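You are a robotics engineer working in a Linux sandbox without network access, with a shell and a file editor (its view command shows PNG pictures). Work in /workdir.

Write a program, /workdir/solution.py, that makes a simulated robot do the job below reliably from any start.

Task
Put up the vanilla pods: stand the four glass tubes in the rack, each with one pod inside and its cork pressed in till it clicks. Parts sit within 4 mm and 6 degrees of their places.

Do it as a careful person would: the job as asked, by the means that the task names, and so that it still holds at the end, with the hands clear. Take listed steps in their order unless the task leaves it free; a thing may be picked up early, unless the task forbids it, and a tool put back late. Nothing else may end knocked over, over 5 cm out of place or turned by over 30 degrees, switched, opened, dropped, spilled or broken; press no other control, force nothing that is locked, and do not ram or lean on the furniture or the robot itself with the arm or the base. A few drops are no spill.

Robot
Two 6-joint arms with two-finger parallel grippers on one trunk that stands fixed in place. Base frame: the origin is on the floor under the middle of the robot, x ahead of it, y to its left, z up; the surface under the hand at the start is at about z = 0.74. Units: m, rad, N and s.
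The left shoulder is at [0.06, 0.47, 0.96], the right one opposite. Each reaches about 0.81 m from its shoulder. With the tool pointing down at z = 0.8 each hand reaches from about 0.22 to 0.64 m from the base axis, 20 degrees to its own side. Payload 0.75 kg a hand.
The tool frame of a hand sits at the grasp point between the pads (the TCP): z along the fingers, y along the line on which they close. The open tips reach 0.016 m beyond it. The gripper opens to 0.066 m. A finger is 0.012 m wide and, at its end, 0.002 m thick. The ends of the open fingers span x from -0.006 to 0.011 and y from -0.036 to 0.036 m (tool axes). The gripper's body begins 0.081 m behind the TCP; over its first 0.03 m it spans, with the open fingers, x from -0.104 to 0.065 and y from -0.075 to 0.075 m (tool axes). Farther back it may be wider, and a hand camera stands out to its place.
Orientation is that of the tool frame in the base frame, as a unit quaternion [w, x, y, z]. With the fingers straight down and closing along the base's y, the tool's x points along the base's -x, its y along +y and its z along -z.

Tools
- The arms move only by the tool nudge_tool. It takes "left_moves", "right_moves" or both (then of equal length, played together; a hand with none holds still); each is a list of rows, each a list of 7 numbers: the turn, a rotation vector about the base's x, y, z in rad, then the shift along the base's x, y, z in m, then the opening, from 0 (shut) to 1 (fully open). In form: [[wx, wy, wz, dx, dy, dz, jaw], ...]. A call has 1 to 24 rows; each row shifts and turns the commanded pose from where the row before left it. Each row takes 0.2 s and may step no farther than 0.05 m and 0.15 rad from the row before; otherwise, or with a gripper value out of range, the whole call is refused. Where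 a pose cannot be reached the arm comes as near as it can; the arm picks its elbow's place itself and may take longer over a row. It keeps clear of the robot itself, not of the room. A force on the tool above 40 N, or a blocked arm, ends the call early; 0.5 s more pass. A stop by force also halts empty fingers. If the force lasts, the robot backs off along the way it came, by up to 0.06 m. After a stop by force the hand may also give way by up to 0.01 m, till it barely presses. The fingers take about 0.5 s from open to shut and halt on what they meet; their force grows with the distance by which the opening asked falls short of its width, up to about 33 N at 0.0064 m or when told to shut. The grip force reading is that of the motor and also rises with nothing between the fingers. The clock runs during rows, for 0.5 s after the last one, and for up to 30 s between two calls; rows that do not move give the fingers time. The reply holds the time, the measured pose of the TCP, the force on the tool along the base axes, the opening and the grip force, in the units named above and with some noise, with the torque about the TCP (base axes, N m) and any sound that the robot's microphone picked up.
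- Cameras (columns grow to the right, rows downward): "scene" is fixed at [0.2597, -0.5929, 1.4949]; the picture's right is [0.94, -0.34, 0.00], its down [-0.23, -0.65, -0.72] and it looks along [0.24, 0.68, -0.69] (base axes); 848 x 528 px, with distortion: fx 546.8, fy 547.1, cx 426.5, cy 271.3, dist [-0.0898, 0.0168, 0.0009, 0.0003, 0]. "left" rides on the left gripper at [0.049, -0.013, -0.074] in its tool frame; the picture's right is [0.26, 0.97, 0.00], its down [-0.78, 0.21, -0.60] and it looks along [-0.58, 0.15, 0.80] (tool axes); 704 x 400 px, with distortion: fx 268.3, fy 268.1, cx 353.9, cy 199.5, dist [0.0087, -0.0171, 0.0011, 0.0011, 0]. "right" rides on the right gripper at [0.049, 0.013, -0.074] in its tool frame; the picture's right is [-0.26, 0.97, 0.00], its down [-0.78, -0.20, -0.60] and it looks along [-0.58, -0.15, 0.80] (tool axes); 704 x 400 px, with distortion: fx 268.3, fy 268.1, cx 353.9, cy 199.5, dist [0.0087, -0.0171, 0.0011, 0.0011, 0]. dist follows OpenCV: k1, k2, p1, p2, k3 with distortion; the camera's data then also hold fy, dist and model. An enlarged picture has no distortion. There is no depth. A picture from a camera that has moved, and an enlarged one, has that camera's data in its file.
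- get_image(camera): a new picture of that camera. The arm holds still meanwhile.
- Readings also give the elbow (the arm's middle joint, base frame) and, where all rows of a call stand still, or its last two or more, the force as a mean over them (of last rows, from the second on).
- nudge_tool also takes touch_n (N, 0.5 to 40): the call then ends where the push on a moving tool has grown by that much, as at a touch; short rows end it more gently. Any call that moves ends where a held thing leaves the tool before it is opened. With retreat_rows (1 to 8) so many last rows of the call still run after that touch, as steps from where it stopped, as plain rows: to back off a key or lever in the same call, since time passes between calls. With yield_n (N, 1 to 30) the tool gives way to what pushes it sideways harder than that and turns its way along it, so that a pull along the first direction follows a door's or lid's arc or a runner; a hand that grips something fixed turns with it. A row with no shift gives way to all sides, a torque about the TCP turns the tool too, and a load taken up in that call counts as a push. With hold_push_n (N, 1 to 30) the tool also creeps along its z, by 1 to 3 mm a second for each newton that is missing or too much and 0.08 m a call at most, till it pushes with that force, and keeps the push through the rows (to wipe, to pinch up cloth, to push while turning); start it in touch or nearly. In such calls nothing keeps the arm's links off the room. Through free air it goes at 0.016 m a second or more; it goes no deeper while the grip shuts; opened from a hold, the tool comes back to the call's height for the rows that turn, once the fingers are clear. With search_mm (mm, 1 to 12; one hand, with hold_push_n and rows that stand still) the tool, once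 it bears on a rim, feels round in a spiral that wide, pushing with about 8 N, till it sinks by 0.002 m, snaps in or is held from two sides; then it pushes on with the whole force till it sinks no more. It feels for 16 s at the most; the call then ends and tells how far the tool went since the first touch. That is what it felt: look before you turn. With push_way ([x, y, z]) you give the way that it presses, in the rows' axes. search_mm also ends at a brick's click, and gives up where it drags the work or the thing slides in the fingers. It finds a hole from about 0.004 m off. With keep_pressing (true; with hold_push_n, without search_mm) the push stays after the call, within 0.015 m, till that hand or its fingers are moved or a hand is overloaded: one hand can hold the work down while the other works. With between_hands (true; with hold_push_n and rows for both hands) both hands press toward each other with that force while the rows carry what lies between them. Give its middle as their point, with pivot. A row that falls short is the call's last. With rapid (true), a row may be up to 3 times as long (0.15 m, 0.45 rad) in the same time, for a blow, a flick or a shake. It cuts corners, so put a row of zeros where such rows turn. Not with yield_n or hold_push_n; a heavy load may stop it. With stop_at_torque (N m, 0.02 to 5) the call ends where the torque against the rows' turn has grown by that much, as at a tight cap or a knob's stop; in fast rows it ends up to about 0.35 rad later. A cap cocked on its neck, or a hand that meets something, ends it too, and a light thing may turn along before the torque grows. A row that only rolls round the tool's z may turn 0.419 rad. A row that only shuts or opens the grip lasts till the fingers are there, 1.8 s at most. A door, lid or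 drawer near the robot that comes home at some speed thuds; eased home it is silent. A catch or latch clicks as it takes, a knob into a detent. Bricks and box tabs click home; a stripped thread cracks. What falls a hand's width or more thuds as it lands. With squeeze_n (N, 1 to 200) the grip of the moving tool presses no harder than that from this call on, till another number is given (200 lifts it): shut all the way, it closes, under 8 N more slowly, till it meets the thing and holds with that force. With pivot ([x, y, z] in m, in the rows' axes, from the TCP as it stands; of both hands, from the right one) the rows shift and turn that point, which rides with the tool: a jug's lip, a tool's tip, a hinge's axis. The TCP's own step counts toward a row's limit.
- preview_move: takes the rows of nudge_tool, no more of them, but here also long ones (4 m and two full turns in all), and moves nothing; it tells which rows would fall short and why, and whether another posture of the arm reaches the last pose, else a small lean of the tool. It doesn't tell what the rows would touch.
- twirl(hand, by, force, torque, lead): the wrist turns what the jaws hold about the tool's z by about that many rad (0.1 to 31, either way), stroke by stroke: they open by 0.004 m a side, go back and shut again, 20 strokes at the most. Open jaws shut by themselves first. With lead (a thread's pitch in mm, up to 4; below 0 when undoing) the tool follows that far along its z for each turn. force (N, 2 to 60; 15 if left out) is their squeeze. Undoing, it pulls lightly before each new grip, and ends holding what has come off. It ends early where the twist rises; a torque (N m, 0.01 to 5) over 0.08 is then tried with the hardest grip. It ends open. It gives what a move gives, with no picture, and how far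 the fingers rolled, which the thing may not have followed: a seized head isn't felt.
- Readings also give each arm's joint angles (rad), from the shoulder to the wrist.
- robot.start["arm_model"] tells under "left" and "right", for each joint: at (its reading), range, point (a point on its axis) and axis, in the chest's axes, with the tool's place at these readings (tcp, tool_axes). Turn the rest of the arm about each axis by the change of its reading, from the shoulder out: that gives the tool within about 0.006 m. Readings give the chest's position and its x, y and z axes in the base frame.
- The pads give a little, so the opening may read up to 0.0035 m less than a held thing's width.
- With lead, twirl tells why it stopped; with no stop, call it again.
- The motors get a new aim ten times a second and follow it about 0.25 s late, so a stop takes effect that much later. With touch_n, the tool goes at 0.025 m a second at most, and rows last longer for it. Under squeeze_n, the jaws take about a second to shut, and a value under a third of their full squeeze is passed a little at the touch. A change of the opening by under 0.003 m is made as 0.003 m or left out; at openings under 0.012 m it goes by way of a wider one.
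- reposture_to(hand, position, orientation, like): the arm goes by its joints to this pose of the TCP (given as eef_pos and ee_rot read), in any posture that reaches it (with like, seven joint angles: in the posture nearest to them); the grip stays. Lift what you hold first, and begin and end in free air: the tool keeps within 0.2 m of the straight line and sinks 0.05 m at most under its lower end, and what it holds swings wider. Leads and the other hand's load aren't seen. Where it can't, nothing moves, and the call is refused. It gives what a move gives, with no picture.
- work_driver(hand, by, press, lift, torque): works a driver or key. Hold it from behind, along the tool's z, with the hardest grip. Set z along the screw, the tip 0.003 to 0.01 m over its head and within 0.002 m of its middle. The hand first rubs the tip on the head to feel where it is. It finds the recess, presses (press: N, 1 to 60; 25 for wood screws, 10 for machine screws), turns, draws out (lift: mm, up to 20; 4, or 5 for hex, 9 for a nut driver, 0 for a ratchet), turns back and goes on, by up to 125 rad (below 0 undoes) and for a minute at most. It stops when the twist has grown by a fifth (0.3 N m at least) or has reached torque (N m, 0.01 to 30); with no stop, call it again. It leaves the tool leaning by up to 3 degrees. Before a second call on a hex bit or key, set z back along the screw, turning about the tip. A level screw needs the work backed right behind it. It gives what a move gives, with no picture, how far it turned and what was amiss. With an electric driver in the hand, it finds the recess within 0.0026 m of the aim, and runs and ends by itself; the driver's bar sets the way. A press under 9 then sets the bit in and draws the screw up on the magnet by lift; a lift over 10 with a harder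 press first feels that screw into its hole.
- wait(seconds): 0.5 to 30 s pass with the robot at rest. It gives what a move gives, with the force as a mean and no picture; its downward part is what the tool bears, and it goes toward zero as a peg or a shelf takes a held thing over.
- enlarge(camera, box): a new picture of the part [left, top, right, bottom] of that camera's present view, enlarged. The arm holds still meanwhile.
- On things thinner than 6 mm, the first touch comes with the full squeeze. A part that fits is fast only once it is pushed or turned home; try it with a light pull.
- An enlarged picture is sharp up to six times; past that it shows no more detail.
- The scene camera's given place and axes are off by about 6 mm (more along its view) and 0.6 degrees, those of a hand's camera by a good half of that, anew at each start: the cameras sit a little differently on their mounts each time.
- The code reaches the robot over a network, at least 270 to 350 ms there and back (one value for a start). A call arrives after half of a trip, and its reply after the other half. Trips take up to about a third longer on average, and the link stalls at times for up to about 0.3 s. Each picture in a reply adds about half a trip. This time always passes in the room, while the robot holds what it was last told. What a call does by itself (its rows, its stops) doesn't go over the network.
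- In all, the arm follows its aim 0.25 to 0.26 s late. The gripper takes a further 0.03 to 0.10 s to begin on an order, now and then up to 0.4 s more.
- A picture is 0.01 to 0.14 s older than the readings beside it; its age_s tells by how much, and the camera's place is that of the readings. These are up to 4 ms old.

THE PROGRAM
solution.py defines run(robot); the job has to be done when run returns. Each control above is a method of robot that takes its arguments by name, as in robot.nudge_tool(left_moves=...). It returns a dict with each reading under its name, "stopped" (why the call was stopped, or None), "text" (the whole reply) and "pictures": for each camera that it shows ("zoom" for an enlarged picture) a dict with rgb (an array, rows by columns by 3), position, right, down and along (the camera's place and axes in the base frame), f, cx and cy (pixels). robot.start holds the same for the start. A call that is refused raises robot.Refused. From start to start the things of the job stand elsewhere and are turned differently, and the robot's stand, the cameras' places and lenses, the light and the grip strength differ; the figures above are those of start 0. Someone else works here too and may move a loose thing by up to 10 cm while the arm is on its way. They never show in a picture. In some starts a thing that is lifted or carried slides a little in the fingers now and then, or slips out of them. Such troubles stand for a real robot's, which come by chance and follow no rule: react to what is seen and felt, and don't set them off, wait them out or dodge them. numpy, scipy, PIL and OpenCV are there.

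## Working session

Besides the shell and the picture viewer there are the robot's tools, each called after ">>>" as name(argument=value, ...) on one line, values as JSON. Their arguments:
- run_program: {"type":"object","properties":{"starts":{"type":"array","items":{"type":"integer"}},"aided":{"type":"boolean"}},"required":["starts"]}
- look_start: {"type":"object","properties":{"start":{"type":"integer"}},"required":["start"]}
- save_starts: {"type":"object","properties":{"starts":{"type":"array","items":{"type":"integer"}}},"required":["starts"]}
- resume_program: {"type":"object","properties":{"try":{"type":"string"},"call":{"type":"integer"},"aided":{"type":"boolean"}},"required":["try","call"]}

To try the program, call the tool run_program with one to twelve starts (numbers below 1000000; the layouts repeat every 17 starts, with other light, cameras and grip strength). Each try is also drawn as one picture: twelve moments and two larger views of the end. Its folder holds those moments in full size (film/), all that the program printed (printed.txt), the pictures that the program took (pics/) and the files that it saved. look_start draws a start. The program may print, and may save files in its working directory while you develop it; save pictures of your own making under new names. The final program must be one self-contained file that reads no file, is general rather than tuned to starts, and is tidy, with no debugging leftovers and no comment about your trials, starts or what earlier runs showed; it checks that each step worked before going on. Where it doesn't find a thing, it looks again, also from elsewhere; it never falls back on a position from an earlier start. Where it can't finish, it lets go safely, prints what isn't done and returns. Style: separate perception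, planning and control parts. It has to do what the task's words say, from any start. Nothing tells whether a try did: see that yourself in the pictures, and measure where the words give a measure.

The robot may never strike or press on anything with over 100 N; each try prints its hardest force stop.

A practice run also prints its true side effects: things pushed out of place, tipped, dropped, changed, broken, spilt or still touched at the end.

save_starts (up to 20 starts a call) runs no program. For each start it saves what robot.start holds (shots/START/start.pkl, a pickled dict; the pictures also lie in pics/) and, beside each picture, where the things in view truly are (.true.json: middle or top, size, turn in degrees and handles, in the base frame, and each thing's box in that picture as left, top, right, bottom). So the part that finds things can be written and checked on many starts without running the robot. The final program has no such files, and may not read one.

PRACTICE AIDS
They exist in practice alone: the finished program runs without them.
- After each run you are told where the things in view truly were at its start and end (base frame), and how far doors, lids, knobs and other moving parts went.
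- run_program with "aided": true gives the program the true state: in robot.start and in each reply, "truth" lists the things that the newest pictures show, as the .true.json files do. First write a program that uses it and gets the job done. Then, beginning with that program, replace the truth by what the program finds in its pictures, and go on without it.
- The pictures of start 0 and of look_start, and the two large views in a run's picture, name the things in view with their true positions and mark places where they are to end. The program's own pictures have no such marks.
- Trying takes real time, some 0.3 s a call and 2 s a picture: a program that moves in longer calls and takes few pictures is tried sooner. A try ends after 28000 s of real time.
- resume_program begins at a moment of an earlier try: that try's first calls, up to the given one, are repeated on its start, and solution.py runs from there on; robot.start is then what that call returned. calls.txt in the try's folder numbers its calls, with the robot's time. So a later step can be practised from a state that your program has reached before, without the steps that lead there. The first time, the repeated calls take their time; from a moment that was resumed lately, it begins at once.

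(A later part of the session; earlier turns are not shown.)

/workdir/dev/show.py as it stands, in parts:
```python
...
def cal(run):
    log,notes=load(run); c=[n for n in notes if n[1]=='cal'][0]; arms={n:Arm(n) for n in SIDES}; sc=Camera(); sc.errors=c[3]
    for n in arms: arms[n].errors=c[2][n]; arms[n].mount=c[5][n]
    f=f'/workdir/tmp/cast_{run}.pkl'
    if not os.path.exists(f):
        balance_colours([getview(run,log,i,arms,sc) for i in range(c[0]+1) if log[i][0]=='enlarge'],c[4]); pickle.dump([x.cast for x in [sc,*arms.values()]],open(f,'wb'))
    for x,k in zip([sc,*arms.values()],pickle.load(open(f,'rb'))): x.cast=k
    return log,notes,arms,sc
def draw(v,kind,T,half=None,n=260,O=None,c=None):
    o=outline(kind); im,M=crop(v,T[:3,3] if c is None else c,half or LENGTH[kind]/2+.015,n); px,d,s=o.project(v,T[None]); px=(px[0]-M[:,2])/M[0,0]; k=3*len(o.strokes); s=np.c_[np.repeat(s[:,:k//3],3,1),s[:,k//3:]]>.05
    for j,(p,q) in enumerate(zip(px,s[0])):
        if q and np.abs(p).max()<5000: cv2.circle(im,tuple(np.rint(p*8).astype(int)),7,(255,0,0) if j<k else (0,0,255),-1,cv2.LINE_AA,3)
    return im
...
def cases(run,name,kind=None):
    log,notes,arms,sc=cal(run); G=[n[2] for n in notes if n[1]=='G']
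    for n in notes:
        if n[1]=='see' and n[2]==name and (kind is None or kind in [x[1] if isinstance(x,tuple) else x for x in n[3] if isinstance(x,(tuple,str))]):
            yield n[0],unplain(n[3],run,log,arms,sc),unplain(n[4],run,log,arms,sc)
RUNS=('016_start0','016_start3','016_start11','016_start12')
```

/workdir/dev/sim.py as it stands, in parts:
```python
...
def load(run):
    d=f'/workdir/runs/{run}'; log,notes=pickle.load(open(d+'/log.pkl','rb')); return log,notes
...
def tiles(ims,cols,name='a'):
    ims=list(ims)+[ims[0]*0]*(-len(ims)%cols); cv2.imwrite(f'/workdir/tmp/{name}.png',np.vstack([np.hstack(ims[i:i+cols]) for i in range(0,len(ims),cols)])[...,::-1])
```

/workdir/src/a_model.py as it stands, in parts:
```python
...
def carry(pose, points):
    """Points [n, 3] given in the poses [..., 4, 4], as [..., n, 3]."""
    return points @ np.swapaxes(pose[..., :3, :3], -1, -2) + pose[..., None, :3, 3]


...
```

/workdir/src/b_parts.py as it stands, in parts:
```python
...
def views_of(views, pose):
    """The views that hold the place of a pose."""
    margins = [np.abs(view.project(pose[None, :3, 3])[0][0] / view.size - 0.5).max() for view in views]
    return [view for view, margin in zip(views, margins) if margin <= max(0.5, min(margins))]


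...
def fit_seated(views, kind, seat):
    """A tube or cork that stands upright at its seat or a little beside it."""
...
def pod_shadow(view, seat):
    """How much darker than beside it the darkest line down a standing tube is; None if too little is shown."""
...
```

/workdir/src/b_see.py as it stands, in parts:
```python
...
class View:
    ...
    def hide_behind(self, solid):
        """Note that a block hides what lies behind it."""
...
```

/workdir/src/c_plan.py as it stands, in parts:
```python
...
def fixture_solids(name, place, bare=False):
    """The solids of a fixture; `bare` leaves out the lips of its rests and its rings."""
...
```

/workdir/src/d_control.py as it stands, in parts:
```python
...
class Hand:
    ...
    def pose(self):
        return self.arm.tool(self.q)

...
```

View /workdir/tmp/a.png

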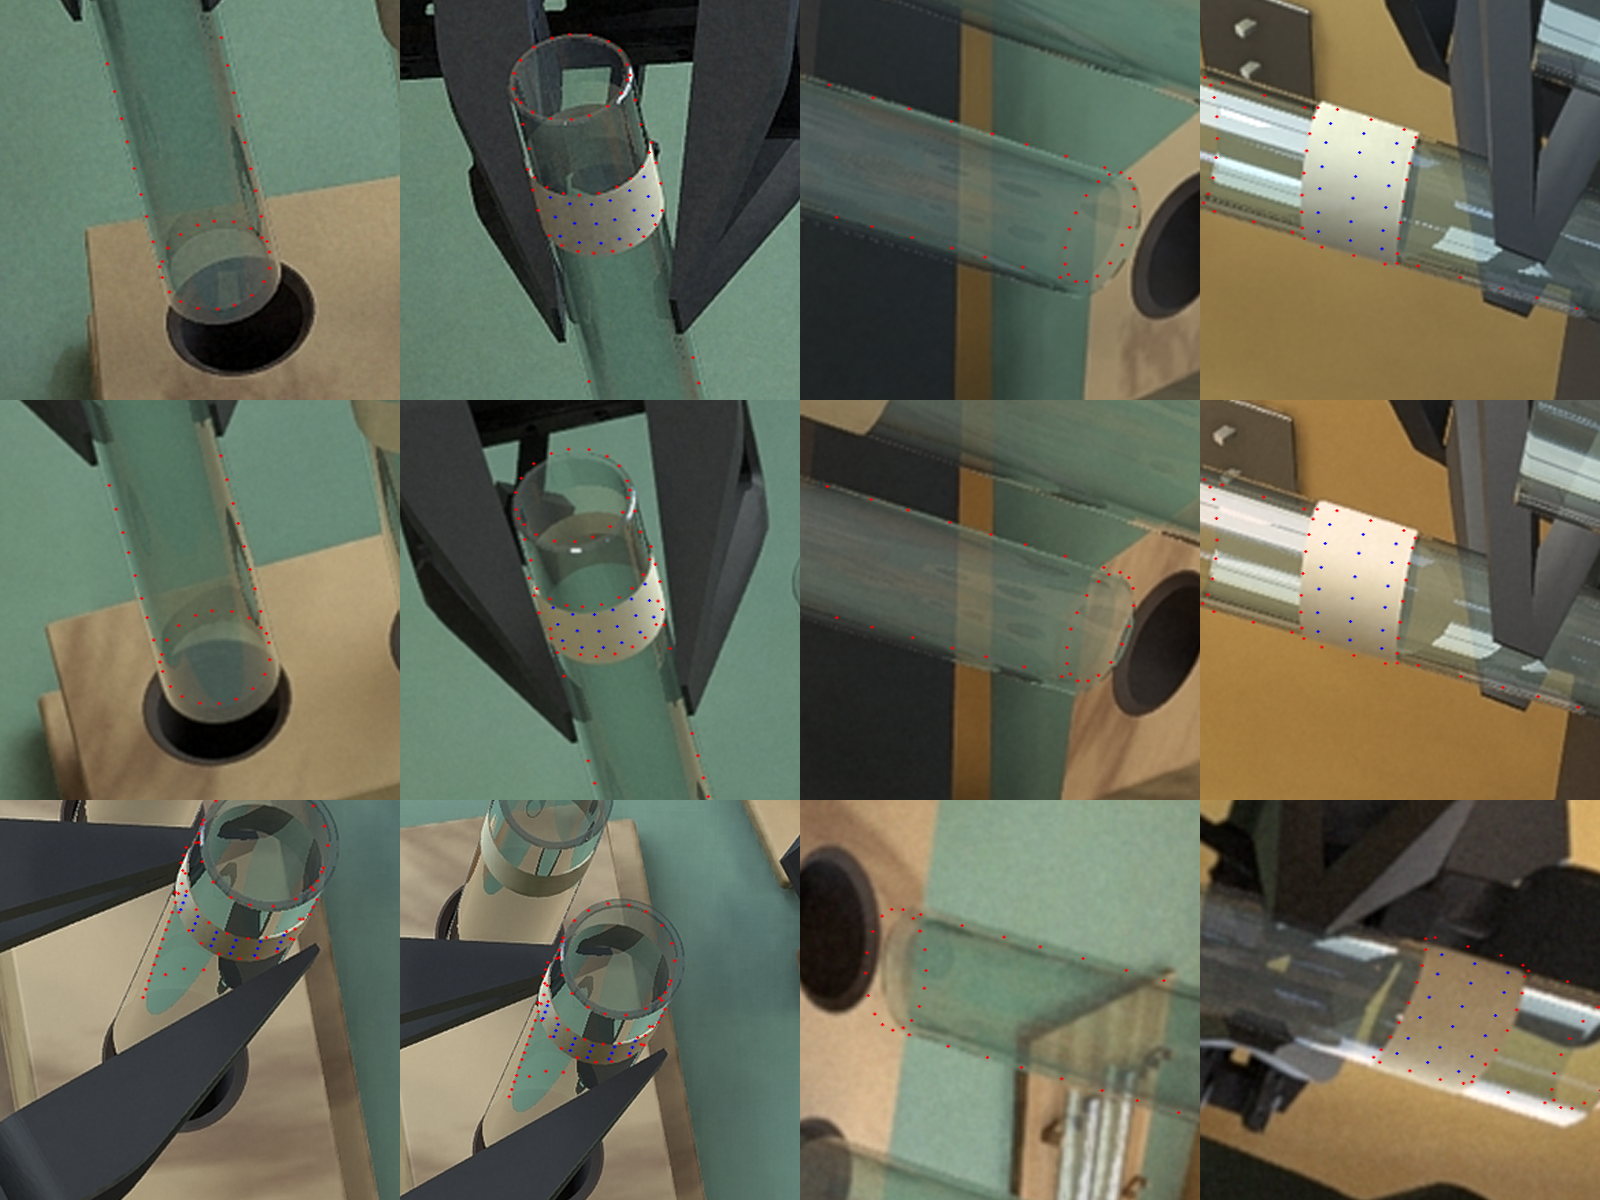

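```bash
cd /workdir/dev; cat > t38.py <<'E'
from show import *
ims=[]
for run in RUNS[1:]:
  log,notes,arms,sc=cal(run); G=[n[2] for n in notes if n[1]=='G'][0]
  for call,a,r in list(cases(run,'is_in_place'))+list(cases(run,'find_world'))[-1:]:
    views=a[0]; w=a[1] if len(a)>2 else r; holes=[a[3]] if len(a)>2 else range(4)
    if len(a)>2 and a[3]>0: holes=[a[3],a[3]-1]
    w.shifts[:]=0
    for v in views: v.hide_behind(fixture_solids('rack',w.fixtures['rack'])[1])
    for h in holes:
        seat=w.seat('tube',h); vs=views_of(views,seat); t=time.time(); p=fit_seated(vs,'tube',seat); c=fit_seated(vs,'cork',w.seat('cork',h))
        T=[carry(G,np.array([x['centre']]))[0] for v in views for x in v.truth or [] if x['name']=='glass tube']; T=[x for x in T if np.linalg.norm(x-seat[:3,3])<.01]
        print(run[9:],call,h,''.join(sorted(k[0] for k in w.filled[h])).ljust(3),'tube %.2f'%p.score,((p.pose[:3,3]-T[0])*1e3).round(1) if T else '','cork %.2f'%c.score,'pod',[None if s is None else round(s,2) for s in (pod_shadow(v,p.pose) for v in vs)],'%.1fs'%(time.time()-t))
        if 'pod' in w.filled[h]: ims+=[draw(v,'tube',p.pose,n=300) for v in vs]
tiles(ims[:18],6)
E
python t38.py
```

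```text
3 161 3 t   tube 0.51 [-0.9  0.3 -0.1] cork 0.00 pod [None, -0.03] 0.4s
3 161 2     tube 0.00  cork 0.01 pod [None, None] 0.2s
3 191 2 t   tube 0.55 [-0.5 -0.   0.1] cork 0.01 pod [None, -0.03] 0.4s
3 191 1     tube 0.00  cork 0.01 pod [None, None] 0.2s
3 219 1 t   tube 0.51 [-0.7  1.3 -0.3] cork 0.02 pod [None, -0.04] 0.4s
3 219 0     tube 0.00  cork 0.01 pod [None, -0.01] 0.3s
3 252 0 t   tube 0.56 [-1.3  1.  -0.7] cork 0.03 pod [None, -0.03] 0.3s
3 286 3 pt  tube 0.30 [-0.5 -0.5  0.4] cork 0.00 pod [None, -0.14] 0.3s
3 286 2 t   tube 0.41 [-0.5  0.3 -0.7] cork 0.00 pod [None] 0.1s
3 320 2 pt  tube 0.27 [ 0.  -0.4  0.3] cork 0.01 pod [None, None] 0.3s
3 320 1 t   tube 0.34 [-0.6  0.3  0.8] cork 0.01 pod [None, None] 0.1s
3 355 1 pt  tube 0.30 [-0.7  0.6  0.9] cork 0.02 pod [None, None] 0.3s
3 355 0 t   tube 0.48 [-1.3 -0.1  0.6] cork 0.00 pod [None] 0.1s
3 389 0 pt  tube 0.34 [-1.4  0.1  0.1] cork 0.01 pod [None, None] 0.3s
3 131 0     tube 0.00  cork 0.00 pod [None, None] 0.4s
3 131 1     tube 0.00  cork 0.00 pod [None, None] 0.1s
3 131 2     tube 0.00  cork 0.00 pod [None, None] 0.1s
3 131 3     tube 0.00  cork 0.00 pod [None, None] 0.1s
11 124 3 t   tube 0.42 [ 1.5 -0.   1. ] cork 0.01 pod [None, -0.02] 0.3s
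11 124 2     tube 0.00  cork 0.01 pod [None, -0.01] 0.1s
11 158 2 t   tube 0.41 [1.1 0.4 1.5] cork 0.01 pod [None, -0.03] 0.3s
11 158 1     tube 0.01  cork 0.01 pod [None, -0.0] 0.1s
11 184 1 t   tube 0.43 [0.7 0.3 1.5] cork 0.03 pod [None, -0.04] 0.3s
11 184 0     tube 0.01  cork 0.00 pod [None, -0.01] 0.1s
11 215 0 t   tube 0.42 [ 1.3 -0.3  2.2] cork 0.03 pod [None, -0.02] 0.3s
11 259 3 pt  tube 0.38 [ 0.8 -0.8  1.1] cork 0.00 pod [None] 0.1s
11 259 2 t   tube 0.43 [ 0.6 -0.3  0.8] cork 0.00 pod [None, None] 0.1s
11 297 2 pt  tube 0.37 [ 0.6 -0.   0.3] cork 0.00 pod [None] 0.1s
11 297 1 t   tube 0.48 [-0.2 -0.3  1. ] cork 0.00 pod [None, None] 0.1s
11 339 1 pt  tube 0.37 [-0.1 -0.3  0.7] cork 0.00 pod [None] 0.1s
11 339 0 t   tube 0.51 [ 0.6 -0.8  1. ] cork 0.00 pod [None, None] 0.1s
11 377 0 pt  tube 0.40 [ 0.8 -1.7  1.9] cork 0.00 pod [None] 0.2s
11 453 0 pt  tube 0.50 [ 0.8 -0.6  0.5] cork 0.00 pod [None, None, None] 0.4s
11 453 1 pt  tube 0.46 [0.  0.1 0.3] cork 0.00 pod [None, None, None] 0.2s
11 453 2 pt  tube 0.43 [0.5 0.1 0.3] cork 0.00 pod [None, None, None] 0.2s
11 453 3 cpt tube 0.39 [ 0.6 -0.   0.1] cork 0.67 pod [None, None, None] 0.2s
12 130 3 t   tube 0.28 [-0.6  0.6  0.3] cork 0.01 pod [None, -0.05] 0.4s
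12 130 2     tube 0.01  cork 0.01 pod [None] 0.1s
12 163 2 t   tube 0.27 [-0.2  0.1  0.7] cork 0.01 pod [None, -0.03] 0.4s
12 163 1     tube 0.00  cork 0.02 pod [None] 0.1s
12 187 1 t   tube 0.33 [ 0.2 -2.6  1.6] cork 0.02 pod [None, -0.02] 0.4s
12 187 0     tube 0.00  cork 0.01 pod [None] 0.1s
12 217 0 t   tube 0.38 [-0.5 -1.9  1.5] cork 0.01 pod [None, -0.01] 0.3s
12 245 3 pt  tube 0.21 [-1.   0.5 -0. ] cork 0.00 pod [None] 0.2s
12 245 2 t   tube 0.24 [-1.   1.1  0.2] cork 0.01 pod [None] 0.2s
12 276 2 pt  tube 0.22 [-0.9  1.1  0.1] cork 0.01 pod [None] 0.3s
12 276 1 t   tube 0.28 [ 0.6 -3.1  0.3] cork 0.03 pod [None] 0.1s
12 303 1 pt  tube 0.27 [ 0.6 -3.   0.4] cork 0.02 pod [None] 0.6s
12 303 0 t   tube 0.34 [-0.2 -2.3  0.5] cork 0.02 pod [None] 0.1s
12 335 0 pt  tube 0.31 [-0.5 -2.1  0.3] cork 0.01 pod [None] 0.2s
12 369 3 cpt tube 0.18 [ 3.5 -2.1  0.5] cork 0.54 pod [None] 0.2s
12 369 2 pt  tube 0.02 [ 1.8 -3.   0.4] cork 0.01 pod [None] 0.2s
12 400 2 cpt tube 0.14 [ 2.1 -1.9  0.5] cork 0.56 pod [None] 0.2s
12 400 1 pt  tube 0.26 [ 0.6 -3.1  0.3] cork 0.02 pod [None] 0.1s
12 434 0 pt  tube 0.38 [-0.3 -1.9  0.9] cork 0.02 pod [None, None, None] 0.6s
12 434 1 pt  tube 0.30 [ 0.8 -2.9  0.4] cork 0.02 pod [None, None, None] 0.2s
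12 434 2 cpt tube 0.19 [-0.6  1.4  0.5] cork 0.65 pod [None, None, None, None] 0.4s
12 434 3 cpt tube 0.19 [-0.6  0.6  0.4] cork 0.67 pod [None, None, None] 0.2s
```

View /workdir/tmp/a.png

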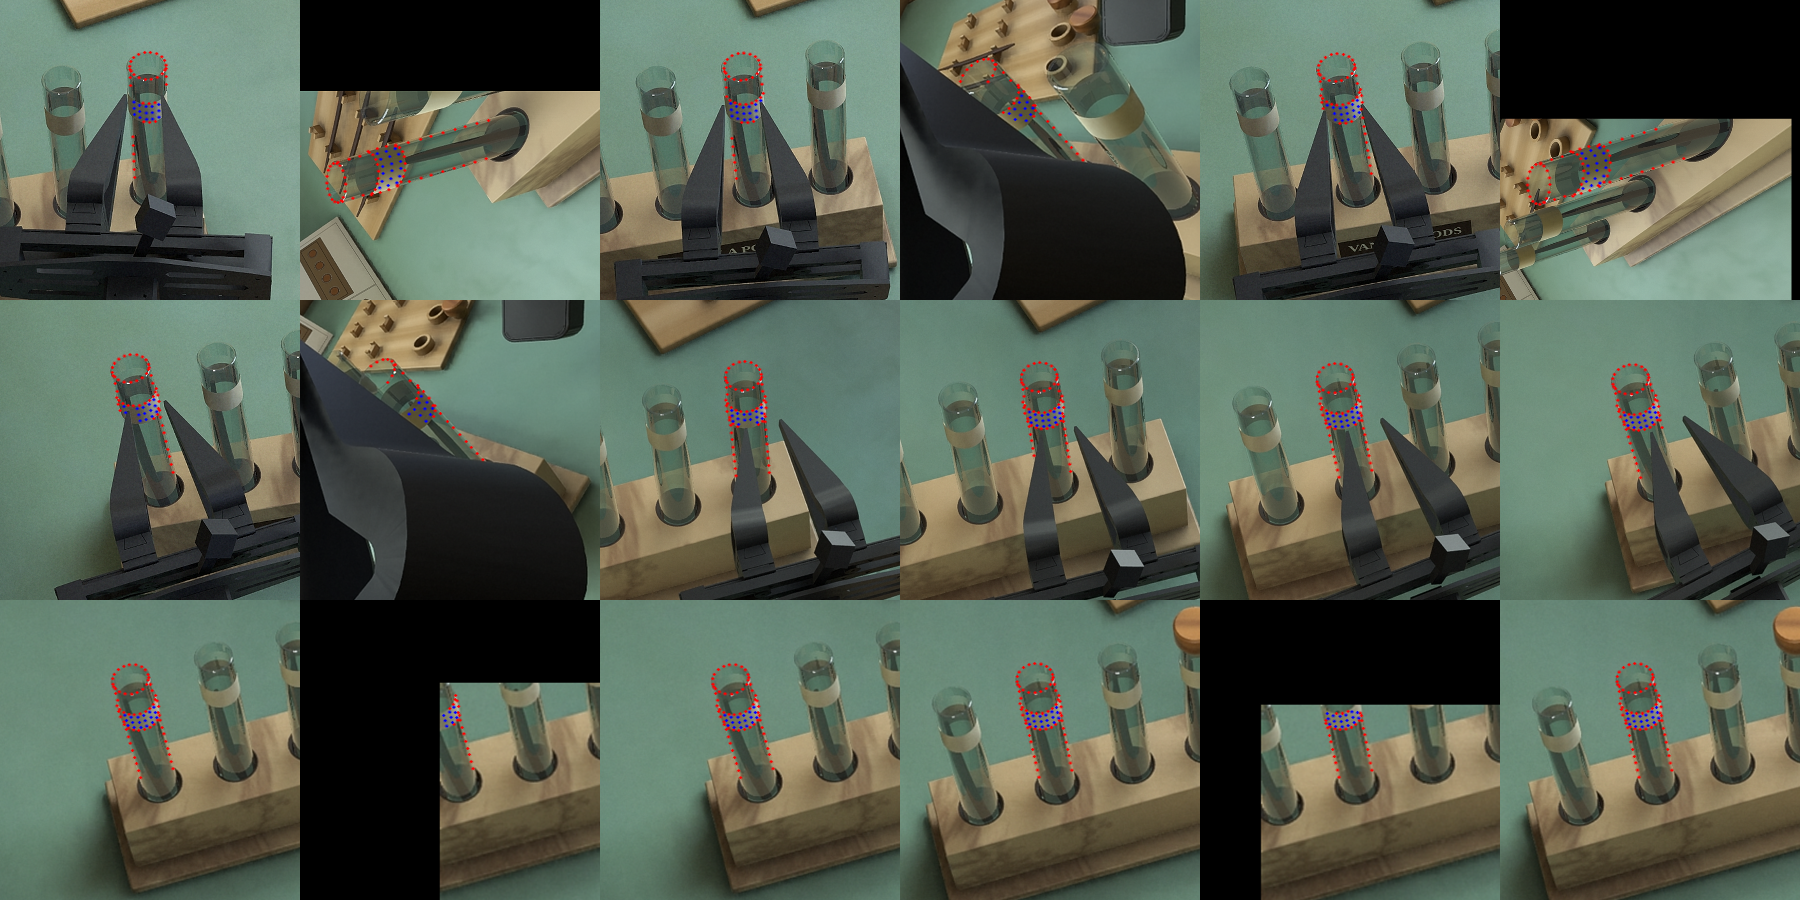

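```bash
cd /workdir/dev; cat > t39.py <<'E'
from sim import *
import glob,collections,re
C=collections.Counter()
for d in sorted(glob.glob('/workdir/runs/01[3-6]*')):
    run=d.split('/')[-1]
    try: log,notes=load(run)
    except Exception as e: print(run,e); continue
    for i,(n,kw,r) in enumerate(log):
        if isinstance(r,str): print(run,i,r); continue
        for l in r.get('text','').split('\n'):
            if not l.startswith(('t:','left','right','chest')) and n!='enlarge' and n!='start': C[re.sub(r'[-\d.]+','#',l)[:160]]+=1
        if r.get('stopped'):
            print(run,i,r['stopped'],[(round(x[2]['left_gripper_width']*1e3,1),x[2]['left_finger_force'],round(x[2]['right_gripper_width']*1e3,1)) for x in log[i-1:i+3] if not isinstance(x[2],str) and 'left_gripper_width' in x[2]])
for k,v in C.most_common(30): print(v,k)
print([k for k in log[100][2].keys()])
E
python t39.py
```

```text
013_start9 26 stopped in row 7 (left hand): the arm was blocked (hand on something outside); the commanded pose is now the measured one [(0.0, 21.0, 0.0), (0.0, 21.7, 0.0), (0.0, 20.7, 0.0), (0.0, 20.8, 0.0)]
014_start9 150 stopped in row 7 (left hand): the held thing left the tool; the commanded pose is now the measured one [(22.7, 16.8, 0.0), (0.0, 20.5, 0.0)]
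016_start11 425 stopped in row 4 (right hand): the held thing left the tool; the commanded pose is now the measured one [(0.0, 11.9, 23.0), (0.0, 12.0, 0.0), (0.0, 12.0, 0.0), (0.0, 11.6, 0.0)]
11 heard: thud
4 stops so far: #
3 heard: snap
1 stopped in row # (left hand): the arm was blocked (hand on something outside); the commanded pose is now the measured one
1 stopped in row # (left hand): the held thing left the tool; the commanded pose is now the measured one
1 stopped in row # (right hand): the held thing left the tool; the commanded pose is now the measured one
['stopped', 'text', '3.16 times; it has an f, cx and cy of its own', 'truth', 'pictures']
```

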